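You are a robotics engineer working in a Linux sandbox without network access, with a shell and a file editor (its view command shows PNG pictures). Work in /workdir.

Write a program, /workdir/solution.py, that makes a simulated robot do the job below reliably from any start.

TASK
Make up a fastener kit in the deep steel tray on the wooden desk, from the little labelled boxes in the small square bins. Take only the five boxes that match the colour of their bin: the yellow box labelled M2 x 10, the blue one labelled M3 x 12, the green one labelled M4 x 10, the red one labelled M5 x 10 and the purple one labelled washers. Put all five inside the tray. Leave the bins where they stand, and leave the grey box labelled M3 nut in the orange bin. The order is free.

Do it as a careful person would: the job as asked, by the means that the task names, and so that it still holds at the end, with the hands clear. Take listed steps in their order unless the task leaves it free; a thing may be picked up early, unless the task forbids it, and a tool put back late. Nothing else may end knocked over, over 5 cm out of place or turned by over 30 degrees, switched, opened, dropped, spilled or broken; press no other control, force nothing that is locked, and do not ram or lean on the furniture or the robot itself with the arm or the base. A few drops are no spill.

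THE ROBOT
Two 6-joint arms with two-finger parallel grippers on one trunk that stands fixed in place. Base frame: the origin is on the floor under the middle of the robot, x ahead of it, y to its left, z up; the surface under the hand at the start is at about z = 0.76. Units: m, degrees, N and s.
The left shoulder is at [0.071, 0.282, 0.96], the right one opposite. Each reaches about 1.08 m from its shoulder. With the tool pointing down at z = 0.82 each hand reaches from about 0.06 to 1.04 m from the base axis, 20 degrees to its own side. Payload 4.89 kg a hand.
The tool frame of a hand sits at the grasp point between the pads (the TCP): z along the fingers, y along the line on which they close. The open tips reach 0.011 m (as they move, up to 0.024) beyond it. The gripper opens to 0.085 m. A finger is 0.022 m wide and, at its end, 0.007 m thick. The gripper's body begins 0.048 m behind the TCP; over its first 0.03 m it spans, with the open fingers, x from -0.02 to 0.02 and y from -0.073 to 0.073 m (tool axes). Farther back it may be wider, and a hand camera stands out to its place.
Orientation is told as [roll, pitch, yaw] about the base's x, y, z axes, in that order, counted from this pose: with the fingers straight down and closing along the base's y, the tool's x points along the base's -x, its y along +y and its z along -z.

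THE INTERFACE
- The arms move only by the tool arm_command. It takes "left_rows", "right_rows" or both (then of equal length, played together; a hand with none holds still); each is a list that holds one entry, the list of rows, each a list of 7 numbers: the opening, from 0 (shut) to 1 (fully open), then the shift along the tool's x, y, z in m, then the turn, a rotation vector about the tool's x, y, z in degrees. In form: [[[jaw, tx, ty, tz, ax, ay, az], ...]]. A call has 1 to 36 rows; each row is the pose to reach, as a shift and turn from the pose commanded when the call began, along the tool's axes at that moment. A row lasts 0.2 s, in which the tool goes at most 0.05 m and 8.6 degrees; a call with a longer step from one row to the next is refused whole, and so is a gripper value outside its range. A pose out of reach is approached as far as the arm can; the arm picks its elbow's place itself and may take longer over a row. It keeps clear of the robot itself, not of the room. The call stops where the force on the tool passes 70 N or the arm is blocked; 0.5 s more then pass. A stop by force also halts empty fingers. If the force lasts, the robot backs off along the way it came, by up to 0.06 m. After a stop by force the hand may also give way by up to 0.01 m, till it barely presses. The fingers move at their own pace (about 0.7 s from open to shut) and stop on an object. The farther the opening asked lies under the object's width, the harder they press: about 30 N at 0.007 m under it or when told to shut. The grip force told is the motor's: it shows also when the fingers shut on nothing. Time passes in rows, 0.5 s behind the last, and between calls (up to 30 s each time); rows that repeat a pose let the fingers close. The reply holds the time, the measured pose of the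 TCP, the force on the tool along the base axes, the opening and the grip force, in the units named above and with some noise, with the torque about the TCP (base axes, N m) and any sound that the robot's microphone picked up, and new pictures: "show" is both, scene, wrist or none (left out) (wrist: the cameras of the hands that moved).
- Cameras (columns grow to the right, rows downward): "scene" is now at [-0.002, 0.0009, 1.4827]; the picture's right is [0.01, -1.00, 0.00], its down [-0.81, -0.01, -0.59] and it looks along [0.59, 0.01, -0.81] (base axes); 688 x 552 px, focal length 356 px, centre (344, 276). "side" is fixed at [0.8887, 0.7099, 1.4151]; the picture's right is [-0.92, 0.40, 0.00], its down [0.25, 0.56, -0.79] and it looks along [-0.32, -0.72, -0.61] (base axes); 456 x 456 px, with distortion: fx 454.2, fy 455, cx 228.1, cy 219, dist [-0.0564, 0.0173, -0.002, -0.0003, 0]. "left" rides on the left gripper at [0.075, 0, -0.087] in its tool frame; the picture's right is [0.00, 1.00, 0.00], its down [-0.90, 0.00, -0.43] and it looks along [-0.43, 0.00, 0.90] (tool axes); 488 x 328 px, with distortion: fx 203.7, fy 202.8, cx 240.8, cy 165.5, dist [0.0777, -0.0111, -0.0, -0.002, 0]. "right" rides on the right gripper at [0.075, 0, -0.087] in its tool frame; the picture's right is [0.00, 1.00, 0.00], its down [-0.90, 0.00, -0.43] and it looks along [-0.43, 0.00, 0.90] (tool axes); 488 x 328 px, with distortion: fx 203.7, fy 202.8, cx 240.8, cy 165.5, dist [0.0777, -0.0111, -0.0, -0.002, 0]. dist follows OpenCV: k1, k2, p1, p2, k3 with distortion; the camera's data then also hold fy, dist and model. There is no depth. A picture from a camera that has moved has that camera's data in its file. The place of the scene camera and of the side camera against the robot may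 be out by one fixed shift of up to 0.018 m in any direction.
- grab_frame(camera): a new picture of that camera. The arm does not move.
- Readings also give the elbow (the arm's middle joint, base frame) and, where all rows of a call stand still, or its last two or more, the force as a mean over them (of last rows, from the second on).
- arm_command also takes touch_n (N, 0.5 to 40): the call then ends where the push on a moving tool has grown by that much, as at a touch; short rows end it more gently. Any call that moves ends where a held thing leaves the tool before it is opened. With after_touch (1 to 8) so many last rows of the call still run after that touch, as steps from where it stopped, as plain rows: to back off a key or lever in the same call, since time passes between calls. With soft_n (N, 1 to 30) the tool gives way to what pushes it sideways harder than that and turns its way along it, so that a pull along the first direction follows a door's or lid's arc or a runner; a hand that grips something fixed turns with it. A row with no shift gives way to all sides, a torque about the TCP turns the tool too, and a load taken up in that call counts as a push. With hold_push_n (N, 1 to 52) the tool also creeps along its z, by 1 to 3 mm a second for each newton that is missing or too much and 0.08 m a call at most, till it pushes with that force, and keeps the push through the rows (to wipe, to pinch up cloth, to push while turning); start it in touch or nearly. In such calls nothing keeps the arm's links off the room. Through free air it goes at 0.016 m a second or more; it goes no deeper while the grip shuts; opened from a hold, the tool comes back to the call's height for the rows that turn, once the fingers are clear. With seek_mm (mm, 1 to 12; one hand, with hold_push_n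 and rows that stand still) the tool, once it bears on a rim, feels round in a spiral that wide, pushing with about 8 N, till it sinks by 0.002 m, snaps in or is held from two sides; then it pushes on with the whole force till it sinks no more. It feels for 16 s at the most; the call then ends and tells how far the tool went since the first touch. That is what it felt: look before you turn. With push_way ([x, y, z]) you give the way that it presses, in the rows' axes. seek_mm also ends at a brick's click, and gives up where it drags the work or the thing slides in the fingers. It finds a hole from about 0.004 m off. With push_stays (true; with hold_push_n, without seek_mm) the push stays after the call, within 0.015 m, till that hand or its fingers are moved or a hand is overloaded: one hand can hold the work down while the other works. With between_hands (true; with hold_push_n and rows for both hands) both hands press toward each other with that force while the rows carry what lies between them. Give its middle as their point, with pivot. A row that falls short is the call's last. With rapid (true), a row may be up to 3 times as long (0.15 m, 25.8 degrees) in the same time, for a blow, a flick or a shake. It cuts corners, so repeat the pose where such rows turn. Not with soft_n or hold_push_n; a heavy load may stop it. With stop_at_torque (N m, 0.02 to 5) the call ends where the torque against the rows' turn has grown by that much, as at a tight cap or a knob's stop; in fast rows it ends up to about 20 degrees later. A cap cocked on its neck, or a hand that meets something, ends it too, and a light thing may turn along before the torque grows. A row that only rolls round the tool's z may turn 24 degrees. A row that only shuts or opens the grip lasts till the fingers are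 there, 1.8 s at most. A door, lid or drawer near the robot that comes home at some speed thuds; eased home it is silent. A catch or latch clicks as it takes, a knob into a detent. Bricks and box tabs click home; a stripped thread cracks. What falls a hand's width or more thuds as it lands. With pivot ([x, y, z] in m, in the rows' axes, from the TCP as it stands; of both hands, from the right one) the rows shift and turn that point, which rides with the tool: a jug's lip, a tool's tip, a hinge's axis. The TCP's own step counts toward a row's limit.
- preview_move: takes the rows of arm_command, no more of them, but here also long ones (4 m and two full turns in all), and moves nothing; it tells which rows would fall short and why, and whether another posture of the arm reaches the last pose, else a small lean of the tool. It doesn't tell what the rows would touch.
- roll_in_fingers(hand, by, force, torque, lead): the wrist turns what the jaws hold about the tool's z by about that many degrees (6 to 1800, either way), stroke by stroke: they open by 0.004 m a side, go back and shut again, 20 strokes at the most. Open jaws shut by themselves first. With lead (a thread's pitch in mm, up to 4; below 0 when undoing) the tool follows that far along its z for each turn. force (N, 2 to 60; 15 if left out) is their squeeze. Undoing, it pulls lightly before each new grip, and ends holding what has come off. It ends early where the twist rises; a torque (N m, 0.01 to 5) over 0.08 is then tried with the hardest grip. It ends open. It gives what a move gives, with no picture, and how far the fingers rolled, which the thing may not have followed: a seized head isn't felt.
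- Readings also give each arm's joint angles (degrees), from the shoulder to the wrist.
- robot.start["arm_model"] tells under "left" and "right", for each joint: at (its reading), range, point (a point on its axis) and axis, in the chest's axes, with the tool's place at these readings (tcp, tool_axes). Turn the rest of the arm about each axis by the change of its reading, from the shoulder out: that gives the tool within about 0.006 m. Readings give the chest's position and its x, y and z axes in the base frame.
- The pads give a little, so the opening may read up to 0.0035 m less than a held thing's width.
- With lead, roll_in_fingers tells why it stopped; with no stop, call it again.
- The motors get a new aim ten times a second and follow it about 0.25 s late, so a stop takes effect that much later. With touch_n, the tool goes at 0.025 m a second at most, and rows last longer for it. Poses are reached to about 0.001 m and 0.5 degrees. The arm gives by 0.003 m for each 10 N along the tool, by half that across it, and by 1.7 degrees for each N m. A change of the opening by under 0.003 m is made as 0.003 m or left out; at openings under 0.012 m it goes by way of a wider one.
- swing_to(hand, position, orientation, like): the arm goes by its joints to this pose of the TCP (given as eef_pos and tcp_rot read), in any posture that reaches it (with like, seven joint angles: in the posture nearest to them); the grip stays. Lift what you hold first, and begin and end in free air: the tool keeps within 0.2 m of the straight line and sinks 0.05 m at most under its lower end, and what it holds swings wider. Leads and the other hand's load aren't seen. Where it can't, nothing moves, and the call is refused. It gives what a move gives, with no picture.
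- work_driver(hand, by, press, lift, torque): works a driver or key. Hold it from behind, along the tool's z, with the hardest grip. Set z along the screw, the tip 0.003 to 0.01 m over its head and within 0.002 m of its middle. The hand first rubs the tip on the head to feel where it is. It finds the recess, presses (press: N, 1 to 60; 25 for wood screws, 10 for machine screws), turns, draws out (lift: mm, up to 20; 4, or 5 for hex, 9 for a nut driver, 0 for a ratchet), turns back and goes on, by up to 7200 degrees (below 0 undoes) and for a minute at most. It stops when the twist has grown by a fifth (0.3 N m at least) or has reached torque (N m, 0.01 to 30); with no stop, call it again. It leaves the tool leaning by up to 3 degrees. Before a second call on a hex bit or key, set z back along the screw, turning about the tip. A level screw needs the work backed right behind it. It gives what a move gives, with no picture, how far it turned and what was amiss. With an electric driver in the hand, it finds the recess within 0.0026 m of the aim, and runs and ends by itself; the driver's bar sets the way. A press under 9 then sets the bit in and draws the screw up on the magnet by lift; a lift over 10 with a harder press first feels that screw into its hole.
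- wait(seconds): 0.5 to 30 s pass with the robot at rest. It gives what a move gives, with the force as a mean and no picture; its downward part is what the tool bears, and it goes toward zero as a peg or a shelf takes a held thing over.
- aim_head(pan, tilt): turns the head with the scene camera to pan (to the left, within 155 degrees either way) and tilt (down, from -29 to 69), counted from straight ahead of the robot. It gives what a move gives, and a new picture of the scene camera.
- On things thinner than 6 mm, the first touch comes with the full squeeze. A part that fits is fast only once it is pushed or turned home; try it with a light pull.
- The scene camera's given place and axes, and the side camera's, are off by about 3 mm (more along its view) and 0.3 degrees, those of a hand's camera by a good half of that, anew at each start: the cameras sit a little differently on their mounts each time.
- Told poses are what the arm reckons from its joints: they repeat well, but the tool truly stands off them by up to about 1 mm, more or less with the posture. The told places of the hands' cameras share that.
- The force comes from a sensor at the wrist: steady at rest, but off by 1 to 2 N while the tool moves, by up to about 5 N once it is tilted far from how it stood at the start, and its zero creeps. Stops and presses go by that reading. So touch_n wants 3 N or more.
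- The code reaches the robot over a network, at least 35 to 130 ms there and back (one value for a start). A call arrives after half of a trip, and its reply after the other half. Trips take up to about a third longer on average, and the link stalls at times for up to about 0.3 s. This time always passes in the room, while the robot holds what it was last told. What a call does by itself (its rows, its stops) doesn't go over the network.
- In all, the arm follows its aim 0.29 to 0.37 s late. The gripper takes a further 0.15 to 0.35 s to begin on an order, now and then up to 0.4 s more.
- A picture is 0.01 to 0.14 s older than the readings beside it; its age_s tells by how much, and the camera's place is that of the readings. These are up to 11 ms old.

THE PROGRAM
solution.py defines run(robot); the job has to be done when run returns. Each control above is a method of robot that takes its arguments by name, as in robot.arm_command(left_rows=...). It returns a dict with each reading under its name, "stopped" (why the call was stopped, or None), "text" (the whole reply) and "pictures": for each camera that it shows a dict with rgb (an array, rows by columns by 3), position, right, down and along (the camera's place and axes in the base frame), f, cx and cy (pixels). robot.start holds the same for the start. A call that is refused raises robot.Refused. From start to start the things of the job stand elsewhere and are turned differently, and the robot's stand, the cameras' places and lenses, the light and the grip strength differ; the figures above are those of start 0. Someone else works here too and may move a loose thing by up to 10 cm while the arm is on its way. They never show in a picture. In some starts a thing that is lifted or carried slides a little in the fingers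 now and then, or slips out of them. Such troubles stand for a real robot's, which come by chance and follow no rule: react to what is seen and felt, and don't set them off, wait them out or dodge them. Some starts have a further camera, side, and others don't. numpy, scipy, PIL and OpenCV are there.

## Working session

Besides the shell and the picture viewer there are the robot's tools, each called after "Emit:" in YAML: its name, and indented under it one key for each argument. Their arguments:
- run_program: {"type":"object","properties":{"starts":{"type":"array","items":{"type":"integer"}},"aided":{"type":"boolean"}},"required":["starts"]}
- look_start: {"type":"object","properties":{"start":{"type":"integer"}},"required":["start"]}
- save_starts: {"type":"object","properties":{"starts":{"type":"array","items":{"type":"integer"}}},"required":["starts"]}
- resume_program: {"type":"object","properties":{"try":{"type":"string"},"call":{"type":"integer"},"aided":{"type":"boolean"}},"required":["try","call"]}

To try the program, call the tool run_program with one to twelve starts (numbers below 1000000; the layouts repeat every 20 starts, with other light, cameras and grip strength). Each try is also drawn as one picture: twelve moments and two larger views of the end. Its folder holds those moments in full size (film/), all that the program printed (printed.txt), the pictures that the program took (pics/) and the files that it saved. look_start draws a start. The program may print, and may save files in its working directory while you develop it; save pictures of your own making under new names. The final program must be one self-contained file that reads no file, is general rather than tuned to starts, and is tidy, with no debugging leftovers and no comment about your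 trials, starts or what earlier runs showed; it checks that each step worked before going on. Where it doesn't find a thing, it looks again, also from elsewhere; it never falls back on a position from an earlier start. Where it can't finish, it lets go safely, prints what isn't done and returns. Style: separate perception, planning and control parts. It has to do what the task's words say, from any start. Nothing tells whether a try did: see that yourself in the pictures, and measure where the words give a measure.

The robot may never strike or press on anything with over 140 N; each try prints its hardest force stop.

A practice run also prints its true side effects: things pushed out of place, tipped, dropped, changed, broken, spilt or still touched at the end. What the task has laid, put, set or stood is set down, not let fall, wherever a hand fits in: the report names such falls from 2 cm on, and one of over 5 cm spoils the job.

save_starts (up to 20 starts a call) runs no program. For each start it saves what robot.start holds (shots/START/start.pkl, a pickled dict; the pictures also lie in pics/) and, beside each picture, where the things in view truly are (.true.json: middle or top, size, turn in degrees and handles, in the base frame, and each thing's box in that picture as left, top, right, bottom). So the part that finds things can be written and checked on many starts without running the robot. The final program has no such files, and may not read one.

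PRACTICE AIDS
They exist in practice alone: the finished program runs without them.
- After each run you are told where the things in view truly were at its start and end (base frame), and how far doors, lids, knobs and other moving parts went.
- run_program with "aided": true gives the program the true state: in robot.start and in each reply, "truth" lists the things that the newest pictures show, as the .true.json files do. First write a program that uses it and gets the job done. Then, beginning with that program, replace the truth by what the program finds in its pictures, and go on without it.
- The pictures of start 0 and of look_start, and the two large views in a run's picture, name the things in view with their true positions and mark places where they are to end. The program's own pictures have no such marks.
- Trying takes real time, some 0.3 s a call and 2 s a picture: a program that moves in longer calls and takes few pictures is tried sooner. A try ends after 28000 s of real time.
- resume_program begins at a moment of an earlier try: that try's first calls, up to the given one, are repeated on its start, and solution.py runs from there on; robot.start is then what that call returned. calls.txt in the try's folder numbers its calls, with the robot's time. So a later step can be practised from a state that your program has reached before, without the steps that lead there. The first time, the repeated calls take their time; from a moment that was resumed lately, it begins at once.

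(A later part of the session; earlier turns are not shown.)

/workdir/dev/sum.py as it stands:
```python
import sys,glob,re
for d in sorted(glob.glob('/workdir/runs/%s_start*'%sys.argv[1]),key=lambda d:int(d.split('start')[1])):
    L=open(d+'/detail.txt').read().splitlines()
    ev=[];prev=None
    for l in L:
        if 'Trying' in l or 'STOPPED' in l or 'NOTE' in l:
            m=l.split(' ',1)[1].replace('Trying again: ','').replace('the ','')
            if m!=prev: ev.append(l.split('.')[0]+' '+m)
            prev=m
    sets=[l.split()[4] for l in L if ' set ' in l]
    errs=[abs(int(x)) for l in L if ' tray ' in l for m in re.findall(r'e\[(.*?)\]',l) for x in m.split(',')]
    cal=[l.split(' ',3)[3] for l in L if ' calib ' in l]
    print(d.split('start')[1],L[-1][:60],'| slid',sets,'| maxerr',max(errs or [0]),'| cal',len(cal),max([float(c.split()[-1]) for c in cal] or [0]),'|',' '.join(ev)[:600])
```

Emit:
run_program:
  starts: [17,18,19,22,23,24,26,27,28,29,30,31]
  aided: true

```text
start 17: the program ran to its end; ended at 256 s after 155 calls; force stops 0; side effects: none; picture: runs/010_start17/film.png
truly, at the start (base frame, m): screw box middle [0.68, 0.19, 0.776], turned -90.0 degrees; ultrasonic tank middle [0.76, -0.002, 0.795], turned 161.0 degrees; screw box middle [0.82, 0.19, 0.776], turned -90.0 degrees; screw box middle [0.68, -0.19, 0.776], turned -90.0 degrees; screw box middle [0.68, -0.33, 0.776], turned -90.0 degrees; washer box middle [0.8, -0.26, 0.776], turned -90.0 degrees; nut box middle [0.67, 0.33, 0.776], turned -90.0 degrees; printed bin middle [0.68, 0.19, 0.78], turned -90.0 degrees; printed bin middle [0.67, 0.33, 0.78], turned -90.0 degrees; printed bin middle [0.82, 0.19, 0.78], turned -90.0 degrees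; gooseneck holder middle [0.843, 0.339, 0.801], turned -90.0 degrees; printed bin middle [0.68, -0.33, 0.78], turned -90.0 degrees; printed bin middle [0.68, -0.19, 0.78], turned -90.0 degrees; soldering iron middle [0.941, 0.413, 0.869], turned -6.0 degrees; needle-nose pliers middle [0.806, 0.448, 0.765], turned -140.0 degrees; usb stick middle [0.884, 0.399, 0.764], turned 110.0 degrees
truly, at the end (base frame, m): screw box middle [0.825, 0.005, 0.776], turned -109.0 degrees; ultrasonic tank middle [0.76, -0.002, 0.795], turned 161.0 degrees; screw box middle [0.807, -0.048, 0.776], turned -109.0 degrees; screw box middle [0.694, -0.009, 0.776], turned -107.0 degrees; screw box middle [0.713, 0.046, 0.776], turned -109.0 degrees; washer box middle [0.76, -0.003, 0.776], turned -109.0 degrees; nut box middle [0.67, 0.33, 0.776], turned -90.0 degrees; printed bin middle [0.67, 0.33, 0.78], turned -90.0 degrees; printed bin middle [0.68, -0.33, 0.78], turned -90.0 degrees; printed bin middle [0.68, 0.19, 0.78], turned -90.0 degrees; printed bin middle [0.68, -0.19, 0.78], turned -90.0 degrees; needle-nose pliers middle [0.806, 0.448, 0.765], turned -140.0 degrees; gooseneck holder middle [0.843, 0.339, 0.801], turned -90.0 degrees; printed bin middle [0.8, -0.26, 0.78], turned -90.0 degrees; soldering iron middle [0.941, 0.413, 0.869], turned -6.0 degrees; usb stick middle [0.884, 0.399, 0.764], turned 110.0 degrees
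truly, parts that move: soldering station heat dial turns from 0 (shut) to 180 (open) degrees: 0 at the start, 0 to 0 on the way, 0 at the end; soldering station power switch turns from -12 (shut) to 12 (open) degrees: -12 at the start, -12 to -12 on the way, -12 at the end
256.0 All five boxes are in the tray.

start 18: the program ran to its end; ended at 386 s after 267 calls; force stops 0; side effects: screws was dropped, not set down; washer box was let fall 10 cm into its place; picture: runs/010_start18/film.png
truly, at the start (base frame, m): screw box middle [0.68, 0.29, 0.776], turned -90.0 degrees; ultrasonic tank middle [0.764, 0.112, 0.795], turned -95.0 degrees; screw box middle [0.82, 0.29, 0.776], turned -90.0 degrees; screw box middle [0.68, -0.09, 0.776], turned -90.0 degrees; screw box middle [0.68, -0.23, 0.776], turned -90.0 degrees; washer box middle [0.8, -0.16, 0.776], turned -90.0 degrees; nut box middle [0.67, 0.43, 0.776], turned -90.0 degrees; printed bin middle [0.68, -0.23, 0.78], turned -90.0 degrees; printed bin middle [0.68, -0.09, 0.78], turned -90.0 degrees; printed bin middle [0.8, -0.16, 0.78], turned -90.0 degrees; printed bin middle [0.68, 0.29, 0.78], turned -90.0 degrees; driver board middle [0.905, -0.26, 0.764], turned -82.0 degrees; solder reel middle [0.912, -0.16, 0.796], turned -90.0 degrees; printed bin middle [0.67, 0.43, 0.78], turned -90.0 degrees; lithium cell middle [0.898, -0.381, 0.769], turned -85.0 degrees; soldering station power switch middle [0.96, -0.104, 0.819], turned to -12.0 degrees (shut -12.0, open 12.0)
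truly, at the end (base frame, m): screw box middle [0.797, 0.17, 0.776], turned 175.0 degrees; ultrasonic tank middle [0.764, 0.112, 0.795], turned -95.0 degrees; screw box middle [0.741, 0.174, 0.776], turned 175.0 degrees; screw box middle [0.785, 0.051, 0.776], turned -5.0 degrees; screw box middle [0.731, 0.055, 0.776], turned -5.0 degrees; washer box middle [0.84, -0.041, 0.779], turned 107.0 degrees; nut box middle [0.67, 0.43, 0.776], turned -90.0 degrees; printed bin middle [0.67, 0.43, 0.78], turned -90.0 degrees; printed bin middle [0.68, 0.29, 0.78], turned -90.0 degrees; printed bin middle [0.68, -0.23, 0.78], turned -90.0 degrees; gooseneck holder middle [0.843, 0.439, 0.801], turned -90.0 degrees; printed bin middle [0.82, 0.29, 0.78], turned -90.0 degrees; needle-nose pliers middle [0.806, 0.548, 0.765], turned -140.0 degrees; soldering iron middle [0.941, 0.513, 0.869], turned -6.0 degrees; flux brush middle [0.865, -0.46, 0.769], turned -90.0 degrees; lithium cell middle [0.898, -0.381, 0.769], turned -85.0 degrees
truly, parts that move: soldering station power switch turns from -12 (shut) to 12 (open) degrees: -12 at the start, -12 to -12 on the way, -12 at the end; soldering station heat dial turns from 0 (shut) to 180 (open) degrees: 0 at the start, 0 to 0 on the way, 0 at the end
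386.0 Not done: not in the tray are the boxes in purple.

start 19: the program ran to its end; ended at 211 s after 147 calls; force stops 0; side effects: none; picture: runs/010_start19/film.png
truly, at the start (base frame, m): screw box middle [0.73, 0.24, 0.776], turned -90.0 degrees; ultrasonic tank middle [0.749, 0.071, 0.795], turned 159.0 degrees; screw box middle [0.87, 0.24, 0.776], turned -90.0 degrees; screw box middle [0.73, -0.14, 0.776], turned -90.0 degrees; screw box middle [0.73, -0.28, 0.776], turned -90.0 degrees; washer box middle [0.85, -0.21, 0.776], turned -90.0 degrees; nut box middle [0.72, 0.38, 0.776], turned -90.0 degrees; printed bin middle [0.73, -0.28, 0.78], turned -90.0 degrees; printed bin middle [0.73, 0.24, 0.78], turned -90.0 degrees; printed bin middle [0.73, -0.14, 0.78], turned -90.0 degrees; printed bin middle [0.72, 0.38, 0.78], turned -90.0 degrees; printed bin middle [0.85, -0.21, 0.78], turned -90.0 degrees
truly, at the end (base frame, m): screw box middle [0.814, 0.075, 0.776], turned -111.0 degrees; ultrasonic tank middle [0.749, 0.071, 0.795], turned 159.0 degrees; screw box middle [0.703, 0.118, 0.776], turned -112.0 degrees; screw box middle [0.793, 0.023, 0.776], turned -111.0 degrees; screw box middle [0.683, 0.065, 0.776], turned -112.0 degrees; washer box middle [0.749, 0.071, 0.776], turned -112.0 degrees; nut box middle [0.72, 0.38, 0.776], turned -90.0 degrees; printed bin middle [0.72, 0.38, 0.78], turned -90.0 degrees; printed bin middle [0.73, -0.28, 0.78], turned -90.0 degrees; printed bin middle [0.73, 0.24, 0.78], turned -90.0 degrees; gooseneck holder middle [0.893, 0.389, 0.801], turned -90.0 degrees; needle-nose pliers middle [0.856, 0.498, 0.765], turned -140.0 degrees; printed bin middle [0.73, -0.14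, 0.78], turned -90.0 degrees; printed bin middle [0.85, -0.21, 0.78], turned -90.0 degrees; printed bin middle [0.87, 0.24, 0.78], turned -90.0 degrees; soldering iron middle [0.991, 0.463, 0.869], turned -6.0 degrees
truly, parts that move: soldering station heat dial turns from 0 (shut) to 180 (open) degrees: 0 at the start, 0 to 0 on the way, 0 at the end; soldering station power switch turns from -12 (shut) to 12 (open) degrees: -12 at the start, -12 to -12 on the way, -12 at the end
211.3 All five boxes are in the tray.

start 22: the program ran to its end; ended at 477 s after 346 calls; force stops 0; side effects: none; picture: runs/010_start22/film.png
truly, at the start (base frame, m): screw box middle [0.68, 0.29, 0.776], turned -90.0 degrees; ultrasonic tank middle [0.719, 0.078, 0.795], turned 177.0 degrees; screw box middle [0.82, 0.29, 0.776], turned -90.0 degrees; screw box middle [0.68, -0.09, 0.776], turned -90.0 degrees; screw box middle [0.68, -0.23, 0.776], turned -90.0 degrees; washer box middle [0.8, -0.16, 0.776], turned -90.0 degrees; nut box middle [0.67, 0.43, 0.776], turned -90.0 degrees; printed bin middle [0.68, -0.23, 0.78], turned -90.0 degrees; printed bin middle [0.8, -0.16, 0.78], turned -90.0 degrees; printed bin middle [0.68, -0.09, 0.78], turned -90.0 degrees; flux brush middle [0.865, -0.46, 0.769], turned -90.0 degrees; lithium cell middle [0.898, -0.381, 0.769], turned -85.0 degrees; printed bin middle [0.68, 0.29, 0.78], turned -90.0 degrees; driver board middle [0.905, -0.26, 0.764], turned -82.0 degrees; test cradle clamp middle [0.95, -0.493, 0.847], turned to 105.0 degrees (shut 0.0, open 105.0); solder reel middle [0.912, -0.16, 0.796], turned -90.0 degrees
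truly, at the end (base frame, m): screw box middle [0.779, 0.1, 0.776], turned -95.0 degrees; ultrasonic tank middle [0.719, 0.078, 0.795], turned 177.0 degrees; screw box middle [0.66, 0.109, 0.776], turned -93.0 degrees; screw box middle [0.657, 0.053, 0.776], turned -94.0 degrees; screw box middle [0.775, 0.046, 0.776], turned -94.0 degrees; washer box middle [0.719, 0.077, 0.776], turned -93.0 degrees; nut box middle [0.67, 0.43, 0.776], turned -90.0 degrees; printed bin middle [0.67, 0.43, 0.78], turned -90.0 degrees; printed bin middle [0.68, 0.29, 0.78], turned -90.0 degrees; printed bin middle [0.68, -0.23, 0.78], turned -90.0 degrees; gooseneck holder middle [0.843, 0.439, 0.801], turned -90.0 degrees; printed bin middle [0.82, 0.29, 0.78], turned -90.0 degrees; needle-nose pliers middle [0.806, 0.548, 0.765], turned -140.0 degrees; soldering iron middle [0.941, 0.513, 0.869], turned -6.0 degrees; flux brush middle [0.865, -0.46, 0.769], turned -90.0 degrees; lithium cell middle [0.898, -0.381, 0.769], turned -85.0 degrees
truly, parts that move: test cradle clamp turns from 0 (shut) to 105 (open) degrees: 105 at the start, 105 to 105 on the way, 105 at the end; soldering station heat dial turns from 0 (shut) to 180 (open) degrees: 0 at the start, 0 to 0 on the way, 0 at the end; soldering station power switch turns from -12 (shut) to 12 (open) degrees: -12 at the start, -12 to -12 on the way, -12 at the end
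476.6 All five boxes are in the tray.

start 23: the program ran to its end; ended at 764 s after 489 calls; force stops 0; side effects: none; picture: runs/010_start23/film.png
truly, at the start (base frame, m): screw box middle [0.73, 0.24, 0.776], turned -90.0 degrees; ultrasonic tank middle [0.726, 0.087, 0.795], turned 16.0 degrees; screw box middle [0.87, 0.24, 0.776], turned -90.0 degrees; screw box middle [0.73, -0.14, 0.776], turned -90.0 degrees; screw box middle [0.73, -0.28, 0.776], turned -90.0 degrees; washer box middle [0.85, -0.21, 0.776], turned -90.0 degrees; nut box middle [0.72, 0.38, 0.776], turned -90.0 degrees; printed bin middle [0.73, 0.24, 0.78], turned -90.0 degrees; printed bin middle [0.72, 0.38, 0.78], turned -90.0 degrees; printed bin middle [0.87, 0.24, 0.78], turned -90.0 degrees; printed bin middle [0.73, -0.28, 0.78], turned -90.0 degrees
truly, at the end (base frame, m): screw box middle [0.775, 0.13, 0.776], turned -74.0 degrees; ultrasonic tank middle [0.726, 0.087, 0.795], turned 16.0 degrees; screw box middle [0.789, 0.076, 0.776], turned -74.0 degrees; screw box middle [0.675, 0.043, 0.776], turned -74.0 degrees; screw box middle [0.66, 0.098, 0.776], turned -74.0 degrees; washer box middle [0.72, 0.105, 0.776], turned -74.0 degrees; nut box middle [0.72, 0.38, 0.776], turned -90.0 degrees; printed bin middle [0.72, 0.38, 0.78], turned -90.0 degrees; printed bin middle [0.73, -0.28, 0.78], turned -90.0 degrees; printed bin middle [0.73, 0.24, 0.78], turned -90.0 degrees; gooseneck holder middle [0.893, 0.389, 0.801], turned -90.0 degrees; needle-nose pliers middle [0.856, 0.498, 0.765], turned -140.0 degrees; printed bin middle [0.73, -0.14, 0.78], turned -90.0 degrees; printed bin middle [0.85, -0.21, 0.78], turned -90.0 degrees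; printed bin middle [0.873, 0.24, 0.78], turned -90.0 degrees; soldering iron middle [0.991, 0.463, 0.869], turned -6.0 degrees
truly, parts that move: soldering station heat dial turns from 0 (shut) to 180 (open) degrees: 0 at the start, 0 to 0 on the way, 0 at the end; soldering station power switch turns from -12 (shut) to 12 (open) degrees: -12 at the start, -12 to -12 on the way, -12 at the end
764.1 All five boxes are in the tray.

start 24: the program ran to its end; ended at 478 s after 385 calls; force stops 0; side effects: none; picture: runs/010_start24/film.png
truly, at the start (base frame, m): screw box middle [0.73, 0.29, 0.776], turned -90.0 degrees; ultrasonic tank middle [0.738, 0.147, 0.795], turned 175.0 degrees; screw box middle [0.87, 0.29, 0.776], turned -90.0 degrees; screw box middle [0.73, -0.09, 0.776], turned -90.0 degrees; screw box middle [0.73, -0.23, 0.776], turned -90.0 degrees; washer box middle [0.85, -0.16, 0.776], turned -90.0 degrees; nut box middle [0.72, 0.43, 0.776], turned -90.0 degrees; printed bin middle [0.72, 0.43, 0.78], turned -90.0 degrees; printed bin middle [0.73, 0.29, 0.78], turned -90.0 degrees; gooseneck holder middle [0.893, 0.439, 0.801], turned -90.0 degrees; printed bin middle [0.87, 0.29, 0.78], turned -90.0 degrees; soldering iron middle [0.991, 0.513, 0.869], turned -6.0 degrees; needle-nose pliers middle [0.856, 0.548, 0.765], turned -140.0 degrees; printed bin middle [0.73, -0.23, 0.78], turned -90.0 degrees; printed bin middle [0.73, -0.09, 0.78], turned -90.0 degrees; usb stick middle [0.934, 0.499, 0.764], turned 110.0 degrees
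truly, at the end (base frame, m): screw box middle [0.799, 0.168, 0.776], turned -95.0 degrees; ultrasonic tank middle [0.738, 0.147, 0.795], turned 175.0 degrees; screw box middle [0.682, 0.179, 0.776], turned -95.0 degrees; screw box middle [0.795, 0.114, 0.776], turned -95.0 degrees; screw box middle [0.675, 0.123, 0.776], turned -94.0 degrees; washer box middle [0.736, 0.129, 0.776], turned -94.0 degrees; nut box middle [0.72, 0.43, 0.776], turned -90.0 degrees; printed bin middle [0.72, 0.43, 0.78], turned -90.0 degrees; printed bin middle [0.73, 0.29, 0.78], turned -90.0 degrees; printed bin middle [0.73, -0.23, 0.78], turned -90.0 degrees; gooseneck holder middle [0.893, 0.439, 0.801], turned -90.0 degrees; printed bin middle [0.874, 0.327, 0.78], turned -93.0 degrees; needle-nose pliers middle [0.856, 0.548, 0.765], turned -140.0 degrees; flux brush middle [0.915, -0.46, 0.769], turned -90.0 degrees; printed bin middle [0.73, -0.09, 0.78], turned -90.0 degrees
truly, parts that move: soldering station heat dial turns from 0 (shut) to 180 (open) degrees: 0 at the start, 0 to 0 on the way, 0 at the end; soldering station power switch turns from -12 (shut) to 12 (open) degrees: -12 at the start, -12 to -12 on the way, -12 at the end
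478.5 All five boxes are in the tray.

start 26: the program ran to its end; ended at 239 s after 155 calls; force stops 0; side effects: none; picture: runs/010_start26/film.png
truly, at the start (base frame, m): screw box middle [0.68, 0.29, 0.776], turned -90.0 degrees; ultrasonic tank middle [0.743, 0.103, 0.795], turned -24.0 degrees; screw box middle [0.82, 0.29, 0.776], turned -90.0 degrees; screw box middle [0.68, -0.09, 0.776], turned -90.0 degrees; screw box middle [0.68, -0.23, 0.776], turned -90.0 degrees; washer box middle [0.8, -0.16, 0.776], turned -90.0 degrees; nut box middle [0.67, 0.43, 0.776], turned -90.0 degrees; printed bin middle [0.68, 0.29, 0.78], turned -90.0 degrees; printed bin middle [0.67, 0.43, 0.78], turned -90.0 degrees; printed bin middle [0.68, -0.23, 0.78], turned -90.0 degrees; printed bin middle [0.82, 0.29, 0.78], turned -90.0 degrees; gooseneck holder middle [0.843, 0.439, 0.801], turned -90.0 degrees; printed bin middle [0.68, -0.09, 0.78], turned -90.0 degrees; soldering iron middle [0.941, 0.513, 0.869], turned -6.0 degrees; needle-nose pliers middle [0.806, 0.548, 0.765], turned -140.0 degrees; printed bin middle [0.8, -0.16, 0.78], turned -90.0 degrees
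truly, at the end (base frame, m): screw box middle [0.809, 0.104, 0.776], turned -113.0 degrees; ultrasonic tank middle [0.743, 0.103, 0.795], turned -24.0 degrees; screw box middle [0.699, 0.152, 0.776], turned -113.0 degrees; screw box middle [0.786, 0.053, 0.776], turned -113.0 degrees; screw box middle [0.677, 0.101, 0.776], turned -114.0 degrees; washer box middle [0.753, 0.124, 0.776], turned -114.0 degrees; nut box middle [0.67, 0.43, 0.776], turned -90.0 degrees; printed bin middle [0.67, 0.43, 0.78], turned -90.0 degrees; printed bin middle [0.68, 0.29, 0.78], turned -90.0 degrees; printed bin middle [0.68, -0.23, 0.78], turned -90.0 degrees; gooseneck holder middle [0.843, 0.439, 0.801], turned -90.0 degrees; printed bin middle [0.82, 0.29, 0.78], turned -90.0 degrees; needle-nose pliers middle [0.806, 0.548, 0.765], turned -140.0 degrees; flux brush middle [0.865, -0.46, 0.769], turned -90.0 degrees; soldering iron middle [0.941, 0.513, 0.869], turned -6.0 degrees; lithium cell middle [0.898, -0.381, 0.769], turned -85.0 degrees
truly, parts that move: soldering station heat dial turns from 0 (shut) to 180 (open) degrees: 0 at the start, 0 to 0 on the way, 0 at the end; soldering station power switch turns from -12 (shut) to 12 (open) degrees: -12 at the start, -12 to -12 on the way, -12 at the end
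239.2 All five boxes are in the tray.

start 27: the program ran to its end; ended at 264 s after 174 calls; force stops 0; side effects: none; picture: runs/010_start27/film.png
truly, at the start (base frame, m): screw box middle [0.68, 0.29, 0.776], turned -90.0 degrees; ultrasonic tank middle [0.767, 0.123, 0.795], turned 80.0 degrees; screw box middle [0.82, 0.29, 0.776], turned -90.0 degrees; screw box middle [0.68, -0.09, 0.776], turned -90.0 degrees; screw box middle [0.68, -0.23, 0.776], turned -90.0 degrees; washer box middle [0.8, -0.16, 0.776], turned -90.0 degrees; nut box middle [0.67, 0.43, 0.776], turned -90.0 degrees; printed bin middle [0.68, -0.23, 0.78], turned -90.0 degrees; printed bin middle [0.68, 0.29, 0.78], turned -90.0 degrees; printed bin middle [0.8, -0.16, 0.78], turned -90.0 degrees; printed bin middle [0.68, -0.09, 0.78], turned -90.0 degrees; printed bin middle [0.67, 0.43, 0.78], turned -90.0 degrees; flux brush middle [0.865, -0.46, 0.769], turned -90.0 degrees; lithium cell middle [0.898, -0.381, 0.769], turned -85.0 degrees; printed bin middle [0.82, 0.29, 0.78], turned -90.0 degrees; driver board middle [0.905, -0.26, 0.764], turned -82.0 degrees
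truly, at the end (base frame, m): screw box middle [0.803, 0.177, 0.776], turned 170.0 degrees; ultrasonic tank middle [0.766, 0.123, 0.795], turned 80.0 degrees; screw box middle [0.781, 0.06, 0.776], turned 170.0 degrees; screw box middle [0.748, 0.187, 0.776], turned -10.0 degrees; screw box middle [0.727, 0.07, 0.776], turned -10.0 degrees; washer box middle [0.765, 0.123, 0.776], turned -100.0 degrees; nut box middle [0.67, 0.43, 0.776], turned -90.0 degrees; printed bin middle [0.67, 0.43, 0.78], turned -90.0 degrees; printed bin middle [0.68, 0.29, 0.78], turned -90.0 degrees; printed bin middle [0.68, -0.23, 0.78], turned -90.0 degrees; gooseneck holder middle [0.843, 0.439, 0.801], turned -90.0 degrees; printed bin middle [0.82, 0.29, 0.78], turned -90.0 degrees; needle-nose pliers middle [0.806, 0.548, 0.765], turned -140.0 degrees; soldering iron middle [0.941, 0.513, 0.869], turned -6.0 degrees; flux brush middle [0.865, -0.46, 0.769], turned -90.0 degrees; lithium cell middle [0.898, -0.381, 0.769], turned -85.0 degrees
truly, parts that move: soldering station heat dial turns from 0 (shut) to 180 (open) degrees: 0 at the start, 0 to 0 on the way, 0 at the end; soldering station power switch turns from -12 (shut) to 12 (open) degrees: -12 at the start, -12 to -12 on the way, -12 at the end
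264.3 All five boxes are in the tray.

start 28: the program ran to its end; ended at 323 s after 314 calls; force stops 0; side effects: screws was dropped, not set down; screw box was let fall 7 cm into its place; picture: runs/010_start28/film.png
truly, at the start (base frame, m): screw box middle [0.68, 0.19, 0.776], turned -90.0 degrees; ultrasonic tank middle [0.787, 0.035, 0.795], turned -175.0 degrees; screw box middle [0.82, 0.19, 0.776], turned -90.0 degrees; screw box middle [0.68, -0.19, 0.776], turned -90.0 degrees; screw box middle [0.68, -0.33, 0.776], turned -90.0 degrees; washer box middle [0.8, -0.26, 0.776], turned -90.0 degrees; nut box middle [0.67, 0.33, 0.776], turned -90.0 degrees; printed bin middle [0.67, 0.33, 0.78], turned -90.0 degrees; printed bin middle [0.68, 0.19, 0.78], turned -90.0 degrees; printed bin middle [0.68, -0.33, 0.78], turned -90.0 degrees; printed bin middle [0.82, 0.19, 0.78], turned -90.0 degrees; gooseneck holder middle [0.843, 0.339, 0.801], turned -90.0 degrees; soldering iron middle [0.941, 0.413, 0.869], turned -6.0 degrees; printed bin middle [0.68, -0.19, 0.78], turned -90.0 degrees; needle-nose pliers middle [0.806, 0.448, 0.765], turned -140.0 degrees; usb stick middle [0.884, 0.399, 0.764], turned 110.0 degrees
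truly, at the end (base frame, m): screw box middle [0.671, 0.192, 0.776], turned -76.0 degrees; ultrasonic tank middle [0.787, 0.035, 0.795], turned -175.0 degrees; screw box middle [0.82, 0.19, 0.776], turned -90.0 degrees; screw box middle [0.68, -0.19, 0.776], turned -90.0 degrees; screw box middle [0.68, -0.33, 0.776], turned -90.0 degrees; washer box middle [0.8, -0.26, 0.776], turned -90.0 degrees; nut box middle [0.67, 0.33, 0.776], turned -90.0 degrees; printed bin middle [0.67, 0.33, 0.78], turned -90.0 degrees; printed bin middle [0.68, -0.33, 0.78], turned -90.0 degrees; printed bin middle [0.678, 0.19, 0.78], turned -90.0 degrees; printed bin middle [0.68, -0.19, 0.78], turned -90.0 degrees; needle-nose pliers middle [0.806, 0.448, 0.765], turned -140.0 degrees; gooseneck holder middle [0.843, 0.339, 0.801], turned -90.0 degrees; printed bin middle [0.8, -0.26, 0.78], turned -90.0 degrees; soldering iron middle [0.941, 0.413, 0.869], turned -6.0 degrees; usb stick middle [0.884, 0.399, 0.764], turned 110.0 degrees
truly, parts that move: soldering station heat dial turns from 0 (shut) to 180 (open) degrees: 0 at the start, 0 to 0 on the way, 0 at the end
322.6 Not done: not in the tray are the boxes in yellow, blue, green, red, purple.

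start 29: the program ran to its end; ended at 261 s after 181 calls; force stops 0; side effects: none; picture: runs/010_start29/film.png
truly, at the start (base frame, m): screw box middle [0.68, 0.19, 0.776], turned -90.0 degrees; ultrasonic tank middle [0.77, -0.003, 0.795], turned 121.0 degrees; screw box middle [0.82, 0.19, 0.776], turned -90.0 degrees; screw box middle [0.68, -0.19, 0.776], turned -90.0 degrees; screw box middle [0.68, -0.33, 0.776], turned -90.0 degrees; washer box middle [0.8, -0.26, 0.776], turned -90.0 degrees; nut box middle [0.67, 0.33, 0.776], turned -90.0 degrees; printed bin middle [0.68, -0.19, 0.78], turned -90.0 degrees; printed bin middle [0.68, -0.33, 0.78], turned -90.0 degrees; printed bin middle [0.68, 0.19, 0.78], turned -90.0 degrees; printed bin middle [0.8, -0.26, 0.78], turned -90.0 degrees; printed bin middle [0.67, 0.33, 0.78], turned -90.0 degrees; printed bin middle [0.82, 0.19, 0.78], turned -90.0 degrees
truly, at the end (base frame, m): screw box middle [0.824, -0.039, 0.776], turned -150.0 degrees; ultrasonic tank middle [0.77, -0.003, 0.795], turned 121.0 degrees; screw box middle [0.763, 0.063, 0.776], turned -149.0 degrees; screw box middle [0.776, -0.069, 0.776], turned 31.0 degrees; screw box middle [0.714, 0.033, 0.776], turned 30.0 degrees; washer box middle [0.77, -0.004, 0.776], turned 30.0 degrees; nut box middle [0.67, 0.33, 0.776], turned -90.0 degrees; printed bin middle [0.67, 0.33, 0.78], turned -90.0 degrees; printed bin middle [0.68, -0.33, 0.78], turned -90.0 degrees; printed bin middle [0.68, 0.19, 0.78], turned -90.0 degrees; printed bin middle [0.68, -0.19, 0.78], turned -90.0 degrees; needle-nose pliers middle [0.806, 0.448, 0.765], turned -140.0 degrees; gooseneck holder middle [0.843, 0.339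, 0.801], turned -90.0 degrees; printed bin middle [0.8, -0.26, 0.78], turned -90.0 degrees; soldering iron middle [0.941, 0.413, 0.869], turned -6.0 degrees; printed bin middle [0.821, 0.208, 0.78], turned -91.0 degrees
truly, parts that move: soldering station heat dial turns from 0 (shut) to 180 (open) degrees: 0 at the start, 0 to 0 on the way, 0 at the end; soldering station power switch turns from -12 (shut) to 12 (open) degrees: -12 at the start, -12 to -12 on the way, -12 at the end
261.1 All five boxes are in the tray.

start 30: the program ran to its end; ended at 242 s after 151 calls; force stops 0; side effects: none; picture: runs/010_start30/film.png
truly, at the start (base frame, m): screw box middle [0.68, 0.24, 0.776], turned -90.0 degrees; ultrasonic tank middle [0.697, 0.063, 0.795], turned -53.0 degrees; screw box middle [0.82, 0.24, 0.776], turned -90.0 degrees; screw box middle [0.68, -0.14, 0.776], turned -90.0 degrees; screw box middle [0.68, -0.28, 0.776], turned -90.0 degrees; washer box middle [0.8, -0.21, 0.776], turned -90.0 degrees; nut box middle [0.67, 0.38, 0.776], turned -90.0 degrees; printed bin middle [0.68, -0.28, 0.78], turned -90.0 degrees; printed bin middle [0.68, -0.14, 0.78], turned -90.0 degrees; printed bin middle [0.8, -0.21, 0.78], turned -90.0 degrees; printed bin middle [0.68, 0.24, 0.78], turned -90.0 degrees; driver board middle [0.905, -0.31, 0.764], turned -82.0 degrees; solder reel middle [0.912, -0.21, 0.796], turned -90.0 degrees; lithium cell middle [0.898, -0.431, 0.769], turned -85.0 degrees; flux brush middle [0.865, -0.51, 0.769], turned -90.0 degrees; soldering station power switch middle [0.96, -0.154, 0.819], turned to -12.0 degrees (shut -12.0, open 12.0)
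truly, at the end (base frame, m): screw box middle [0.684, 0.128, 0.776], turned -143.0 degrees; ultrasonic tank middle [0.697, 0.063, 0.795], turned -53.0 degrees; screw box middle [0.755, 0.031, 0.776], turned -143.0 degrees; screw box middle [0.71, -0.001, 0.776], turned 37.0 degrees; screw box middle [0.638, 0.093, 0.776], turned 37.0 degrees; washer box middle [0.711, 0.072, 0.776], turned 37.0 degrees; nut box middle [0.67, 0.38, 0.776], turned -90.0 degrees; printed bin middle [0.67, 0.38, 0.78], turned -90.0 degrees; printed bin middle [0.68, -0.28, 0.78], turned -90.0 degrees; printed bin middle [0.68, 0.24, 0.78], turned -90.0 degrees; gooseneck holder middle [0.843, 0.389, 0.801], turned -90.0 degrees; needle-nose pliers middle [0.806, 0.498, 0.765], turned -140.0 degrees; printed bin middle [0.68, -0.14, 0.78], turned -90.0 degrees; soldering iron middle [0.941, 0.463, 0.869], turned -6.0 degrees; printed bin middle [0.82, 0.24, 0.78], turned -90.0 degrees; printed bin middle [0.8, -0.21, 0.78], turned -90.0 degrees
truly, parts that move: soldering station power switch turns from -12 (shut) to 12 (open) degrees: -12 at the start, -12 to -12 on the way, -12 at the end; soldering station heat dial turns from 0 (shut) to 180 (open) degrees: 0 at the start, 0 to 0 on the way, 0 at the end
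241.7 All five boxes are in the tray.

start 31: the program ran to its end; ended at 260 s after 170 calls; force stops 0; side effects: none; picture: runs/010_start31/film.png
truly, at the start (base frame, m): screw box middle [0.68, 0.19, 0.776], turned -90.0 degrees; ultrasonic tank middle [0.738, -0.029, 0.795], turned -176.0 degrees; screw box middle [0.82, 0.19, 0.776], turned -90.0 degrees; screw box middle [0.68, -0.19, 0.776], turned -90.0 degrees; screw box middle [0.68, -0.33, 0.776], turned -90.0 degrees; washer box middle [0.8, -0.26, 0.776], turned -90.0 degrees; nut box middle [0.67, 0.33, 0.776], turned -90.0 degrees; printed bin middle [0.68, 0.19, 0.78], turned -90.0 degrees; printed bin middle [0.68, -0.19, 0.78], turned -90.0 degrees; printed bin middle [0.67, 0.33, 0.78], turned -90.0 degrees; printed bin middle [0.68, -0.33, 0.78], turned -90.0 degrees
truly, at the end (base frame, m): screw box middle [0.796, 0.002, 0.776], turned -86.0 degrees; ultrasonic tank middle [0.738, -0.029, 0.795], turned -176.0 degrees; screw box middle [0.676, -0.006, 0.776], turned -86.0 degrees; screw box middle [0.799, -0.055, 0.776], turned -86.0 degrees; screw box middle [0.681, -0.061, 0.776], turned -87.0 degrees; washer box middle [0.737, -0.013, 0.776], turned -86.0 degrees; nut box middle [0.67, 0.33, 0.776], turned -90.0 degrees; printed bin middle [0.67, 0.33, 0.78], turned -90.0 degrees; printed bin middle [0.68, -0.33, 0.78], turned -90.0 degrees; printed bin middle [0.682, 0.193, 0.78], turned -89.0 degrees; printed bin middle [0.68, -0.19, 0.78], turned -90.0 degrees; needle-nose pliers middle [0.806, 0.448, 0.765], turned -140.0 degrees; gooseneck holder middle [0.843, 0.339, 0.801], turned -90.0 degrees; printed bin middle [0.8, -0.26, 0.78], turned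 -90.0 degrees; soldering iron middle [0.941, 0.413, 0.869], turned -6.0 degrees; printed bin middle [0.82, 0.19, 0.78], turned -90.0 degrees
truly, parts that move: soldering station heat dial turns from 0 (shut) to 180 (open) degrees: 0 at the start, 0 to 0 on the way, 0 at the end; soldering station power switch turns from -12 (shut) to 12 (open) degrees: -12 at the start, -12 to -12 on the way, -12 at the end
260.0 All five boxes are in the tray.
```

```bash
cd /workdir && python dev/sum.py 010
```

```text
17 256.0 All five boxes are in the tray. | slid ['0.2', '0.0', '0.4', '0.0', '0.2'] | maxerr 24 | cal 2 0.71 | 150 fingertips did not meet green box.
18 386.0 Not done: not in the tray are the boxes in purple. | slid ['0.0', '0.3', '-0.4', '-0.1'] | maxerr 24 | cal 2 0.29 | 65 blue box could not be measured. 74 blue box has moved. 220 STOPPED stopped in row 6 (right hand): held thing left tool; commanded pose is now measured one 221 box slipped out of fingers. 254 purple box is not where it was.
19 211.3 All five boxes are in the tray. | slid ['0.2', '-0.1', '0.3', '4.9', '0.6'] | maxerr 2 | cal 2 0.21 | 
22 476.6 All five boxes are in the tray. | slid ['-0.2', '0.3', '0.3', '0.2', '0.0'] | maxerr 1 | cal 4 15.64 | 59 yellow box has moved. 98 fingertips did not meet yellow box. 126 blue box has moved. 143 blue box could not be measured. 156 blue box has moved. 187 blue box could not be measured. 199 blue box has moved. 227 blue box could not be measured. 239 blue box has moved. 283 blue box could not be measured. 294 blue box has moved.
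23 764.1 All five boxes are in the tray. | slid ['-0.1', '2.5', '0.3', '1.3', '0.2'] | maxerr 24 | cal 27 19.15 | 111 yellow box could not be measured. 476 fingers met something beside yellow box. 524 blue box has moved. 548 fingers met something beside blue box.
24 478.5 All five boxes are in the tray. | slid ['0.1', '0.3', '-0.1', '-0.1', '-0.2'] | maxerr 24 | cal 2 0.36 | 66 blue box has moved. 113 blue box could not be measured. 123 blue box has moved. 272 grip on blue box failed. 305 blue box has moved.
26 239.2 All five boxes are in the tray. | slid ['0.5', '0.5', '0.2', '-0.2', '0.6'] | maxerr 1 | cal 2 0.56 | 185 red box has moved.
27 264.3 All five boxes are in the tray. | slid ['0.6', '0.8', '-0.2', '0.1', '0.1'] | maxerr 24 | cal 2 0.25 | 60 blue box has moved. 100 fingertips did not meet blue box.
28 322.6 Not done: not in the tray are the boxes in yellow, blu | slid [] | maxerr 1 | cal 1 0.13 | 29 STOPPED stopped in row 3 (left hand): held thing left tool; commanded pose is now measured one 30 box slipped out of fingers. 39 fingers met something beside yellow box.
29 261.1 All five boxes are in the tray. | slid ['0.5', '0.5', '0.0', '-0.1', '0.4'] | maxerr 2 | cal 2 0.53 | 63 blue box could not be measured. 77 grip on blue box failed.
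30 241.7 All five boxes are in the tray. | slid ['-0.2', '-0.2', '0.2', '-0.1', '-0.3'] | maxerr 1 | cal 2 0.46 | 
31 260.0 All five boxes are in the tray. | slid ['-0.4', '0.1', '2.0', '-0.3', '0.4'] | maxerr 24 | cal 2 0.27 | 29 STOPPED stopped in row 3 (left hand): held thing left tool; commanded pose is now measured one 30 box slipped out of fingers. 204 red box has moved.
```

```bash
cd /workdir && ls && wc -l src/* dev/* && cat src/a_head.py && cat dev/build.sh
```

```text
dev
pics
runs
shots
solution.py
src
start0
  117 src/a_head.py
  302 src/b_perc.py
  169 src/c_plan.py
  132 src/d_ctl.py
  266 src/e_job.py
  142 dev/aided1.py
   70 dev/aidedhead.py
   28 dev/base.py
    5 dev/build.sh
   37 dev/col.py
    9 dev/core.py
   16 dev/e1.py
   28 dev/e2.py
   20 dev/e3.py
   17 dev/e4.py
   27 dev/e5.py
   25 dev/e6.py
   11 dev/lg.py
    9 dev/mont.py
   13 dev/sum.py
   11 dev/v1.py
   21 dev/v2.py
   15 dev/v3.py
   18 dev/v4.py
   13 dev/v5.py
   55 dev/wrap.py
 1576 total
"""Make up a fastener kit: move five coloured boxes from their bins into the steel tray.

The tray is too deep for the open hand to reach into its corners. So each box is set down in
the middle and then slid into a corner by its lid, which leaves the middle free for the next.

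Lengths are in metres and angles in degrees, in the base frame unless said otherwise.
"""
import itertools
from dataclasses import dataclass

import cv2
import numpy as np
from scipy.spatial.transform import Rotation

# The things of the job.
LID_HUES = {"yellow": 52, "blue": 220, "green": 137, "red": 359, "purple": 271}
HUE_SPREADS = {"yellow": 11, "blue": 18, "green": 30, "red": 9, "purple": 18}
DESK_Z = 0.76
FLOOR_Z = DESK_Z + 0.004  # inside a bin or the tray
BOX_SIZE = np.array([0.052, 0.038, 0.024])
LID_THICKNESS = 0.003
LABEL_HALF = np.array([0.020, 0.009])
BIN_HALF = 0.042
BIN_INNER_HALF = 0.038
BIN_RIM_Z = DESK_Z + 0.04
TRAY_HALF = np.array([0.0843, 0.0592])
TRAY_INNER_HALF = np.array([0.0825, 0.0575])
TRAY_RIM_Z = DESK_Z + 0.07

# The hand, measured from the TCP along the tool's axes.
FULL_OPENING = 0.085
TIP_LENGTH = 0.0235
FINGER_HALF_WIDTH = 0.011
FINGER_THICKNESS = 0.0125
KNUCKLE_THICKNESS = 0.032
KNUCKLE_HALF_WIDTH = 0.0175


# ---------------------------------------------------------------------------------------------
# Geometry
# ---------------------------------------------------------------------------------------------

def wrap(angle, period=360.0):
    return (angle + period / 2) % period - period / 2


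def turn_2d(yaw):
    c, s = np.cos(np.radians(yaw)), np.sin(np.radians(yaw))
    return np.array([[c, -s], [s, c]])


def tool_axes(yaw, roll=0.0, pitch=0.0):
    """The tool's x, y and z as columns, for an orientation as the robot tells it."""
    turn = Rotation.from_euler("xyz", [roll, pitch, yaw], degrees=True)
    return turn.as_matrix() @ np.diag([-1.0, 1.0, -1.0])


def grid(*axes):
    """Every combination of the values on the axes, one to a row."""
    return np.stack(np.meshgrid(*axes, indexing="ij"), -1).reshape(-1, len(axes))


def span(half, step):
    count = int(round(half / step))
    return np.arange(-count, count + 1) * step


def corners(half):
    return grid(*[(-h, h) for h in half])


def place(poses, points):
    """Points of a model at each pose (x, y, z, yaw, pitch, roll): poses by points by 3."""
    poses = np.atleast_2d(poses)
    turns = Rotation.from_euler("ZYX", poses[:, 3:], degrees=True).as_matrix()
    return np.asarray(points) @ turns.transpose(0, 2, 1) + poses[:, None, :3]


def at_height(points, z):
    points = np.asarray(points, float)
    return np.concatenate([points, np.full(points.shape[:-1] + (1,), z)], -1)


@dataclass
class Thing:
    """A block as it was seen: its middle, its yaw, and its size along its own level axes."""
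    centre: np.ndarray
    yaw: float
    size: np.ndarray
    score: float = 0.0
    tilt: float = 0.0
    lid_up: bool = True

    @property
    def xy(self):
        return self.centre[:2]

    @property
    def top(self):
        return self.centre[2] + self.size[2] / 2

    @property
    def foot(self):
        return self.centre[2] - self.size[2] / 2

    def to_local(self, xy):
        return (np.asarray(xy) - self.xy) @ turn_2d(self.yaw)

    def to_base(self, uv):
        return self.xy + np.asarray(uv) @ turn_2d(self.yaw).T

    def covers(self, xy, margin=0.0):
        return np.all(np.abs(self.to_local(xy)) <= self.size[:2] / 2 + margin, axis=-1)

    def distance_to(self, other):
        return float(np.linalg.norm(self.xy - other.xy))

#!/bin/bash
# build.sh [final|extra dev files...]
cd /workdir
if [ "$1" = final ]; then cat src/[a-e]_*.py > solution.py; else cat src/[a-e]_*.py dev/wrap.py "$@" > solution.py; fi
python -c "import ast;ast.parse(open('solution.py').read())" && wc -l solution.py
```

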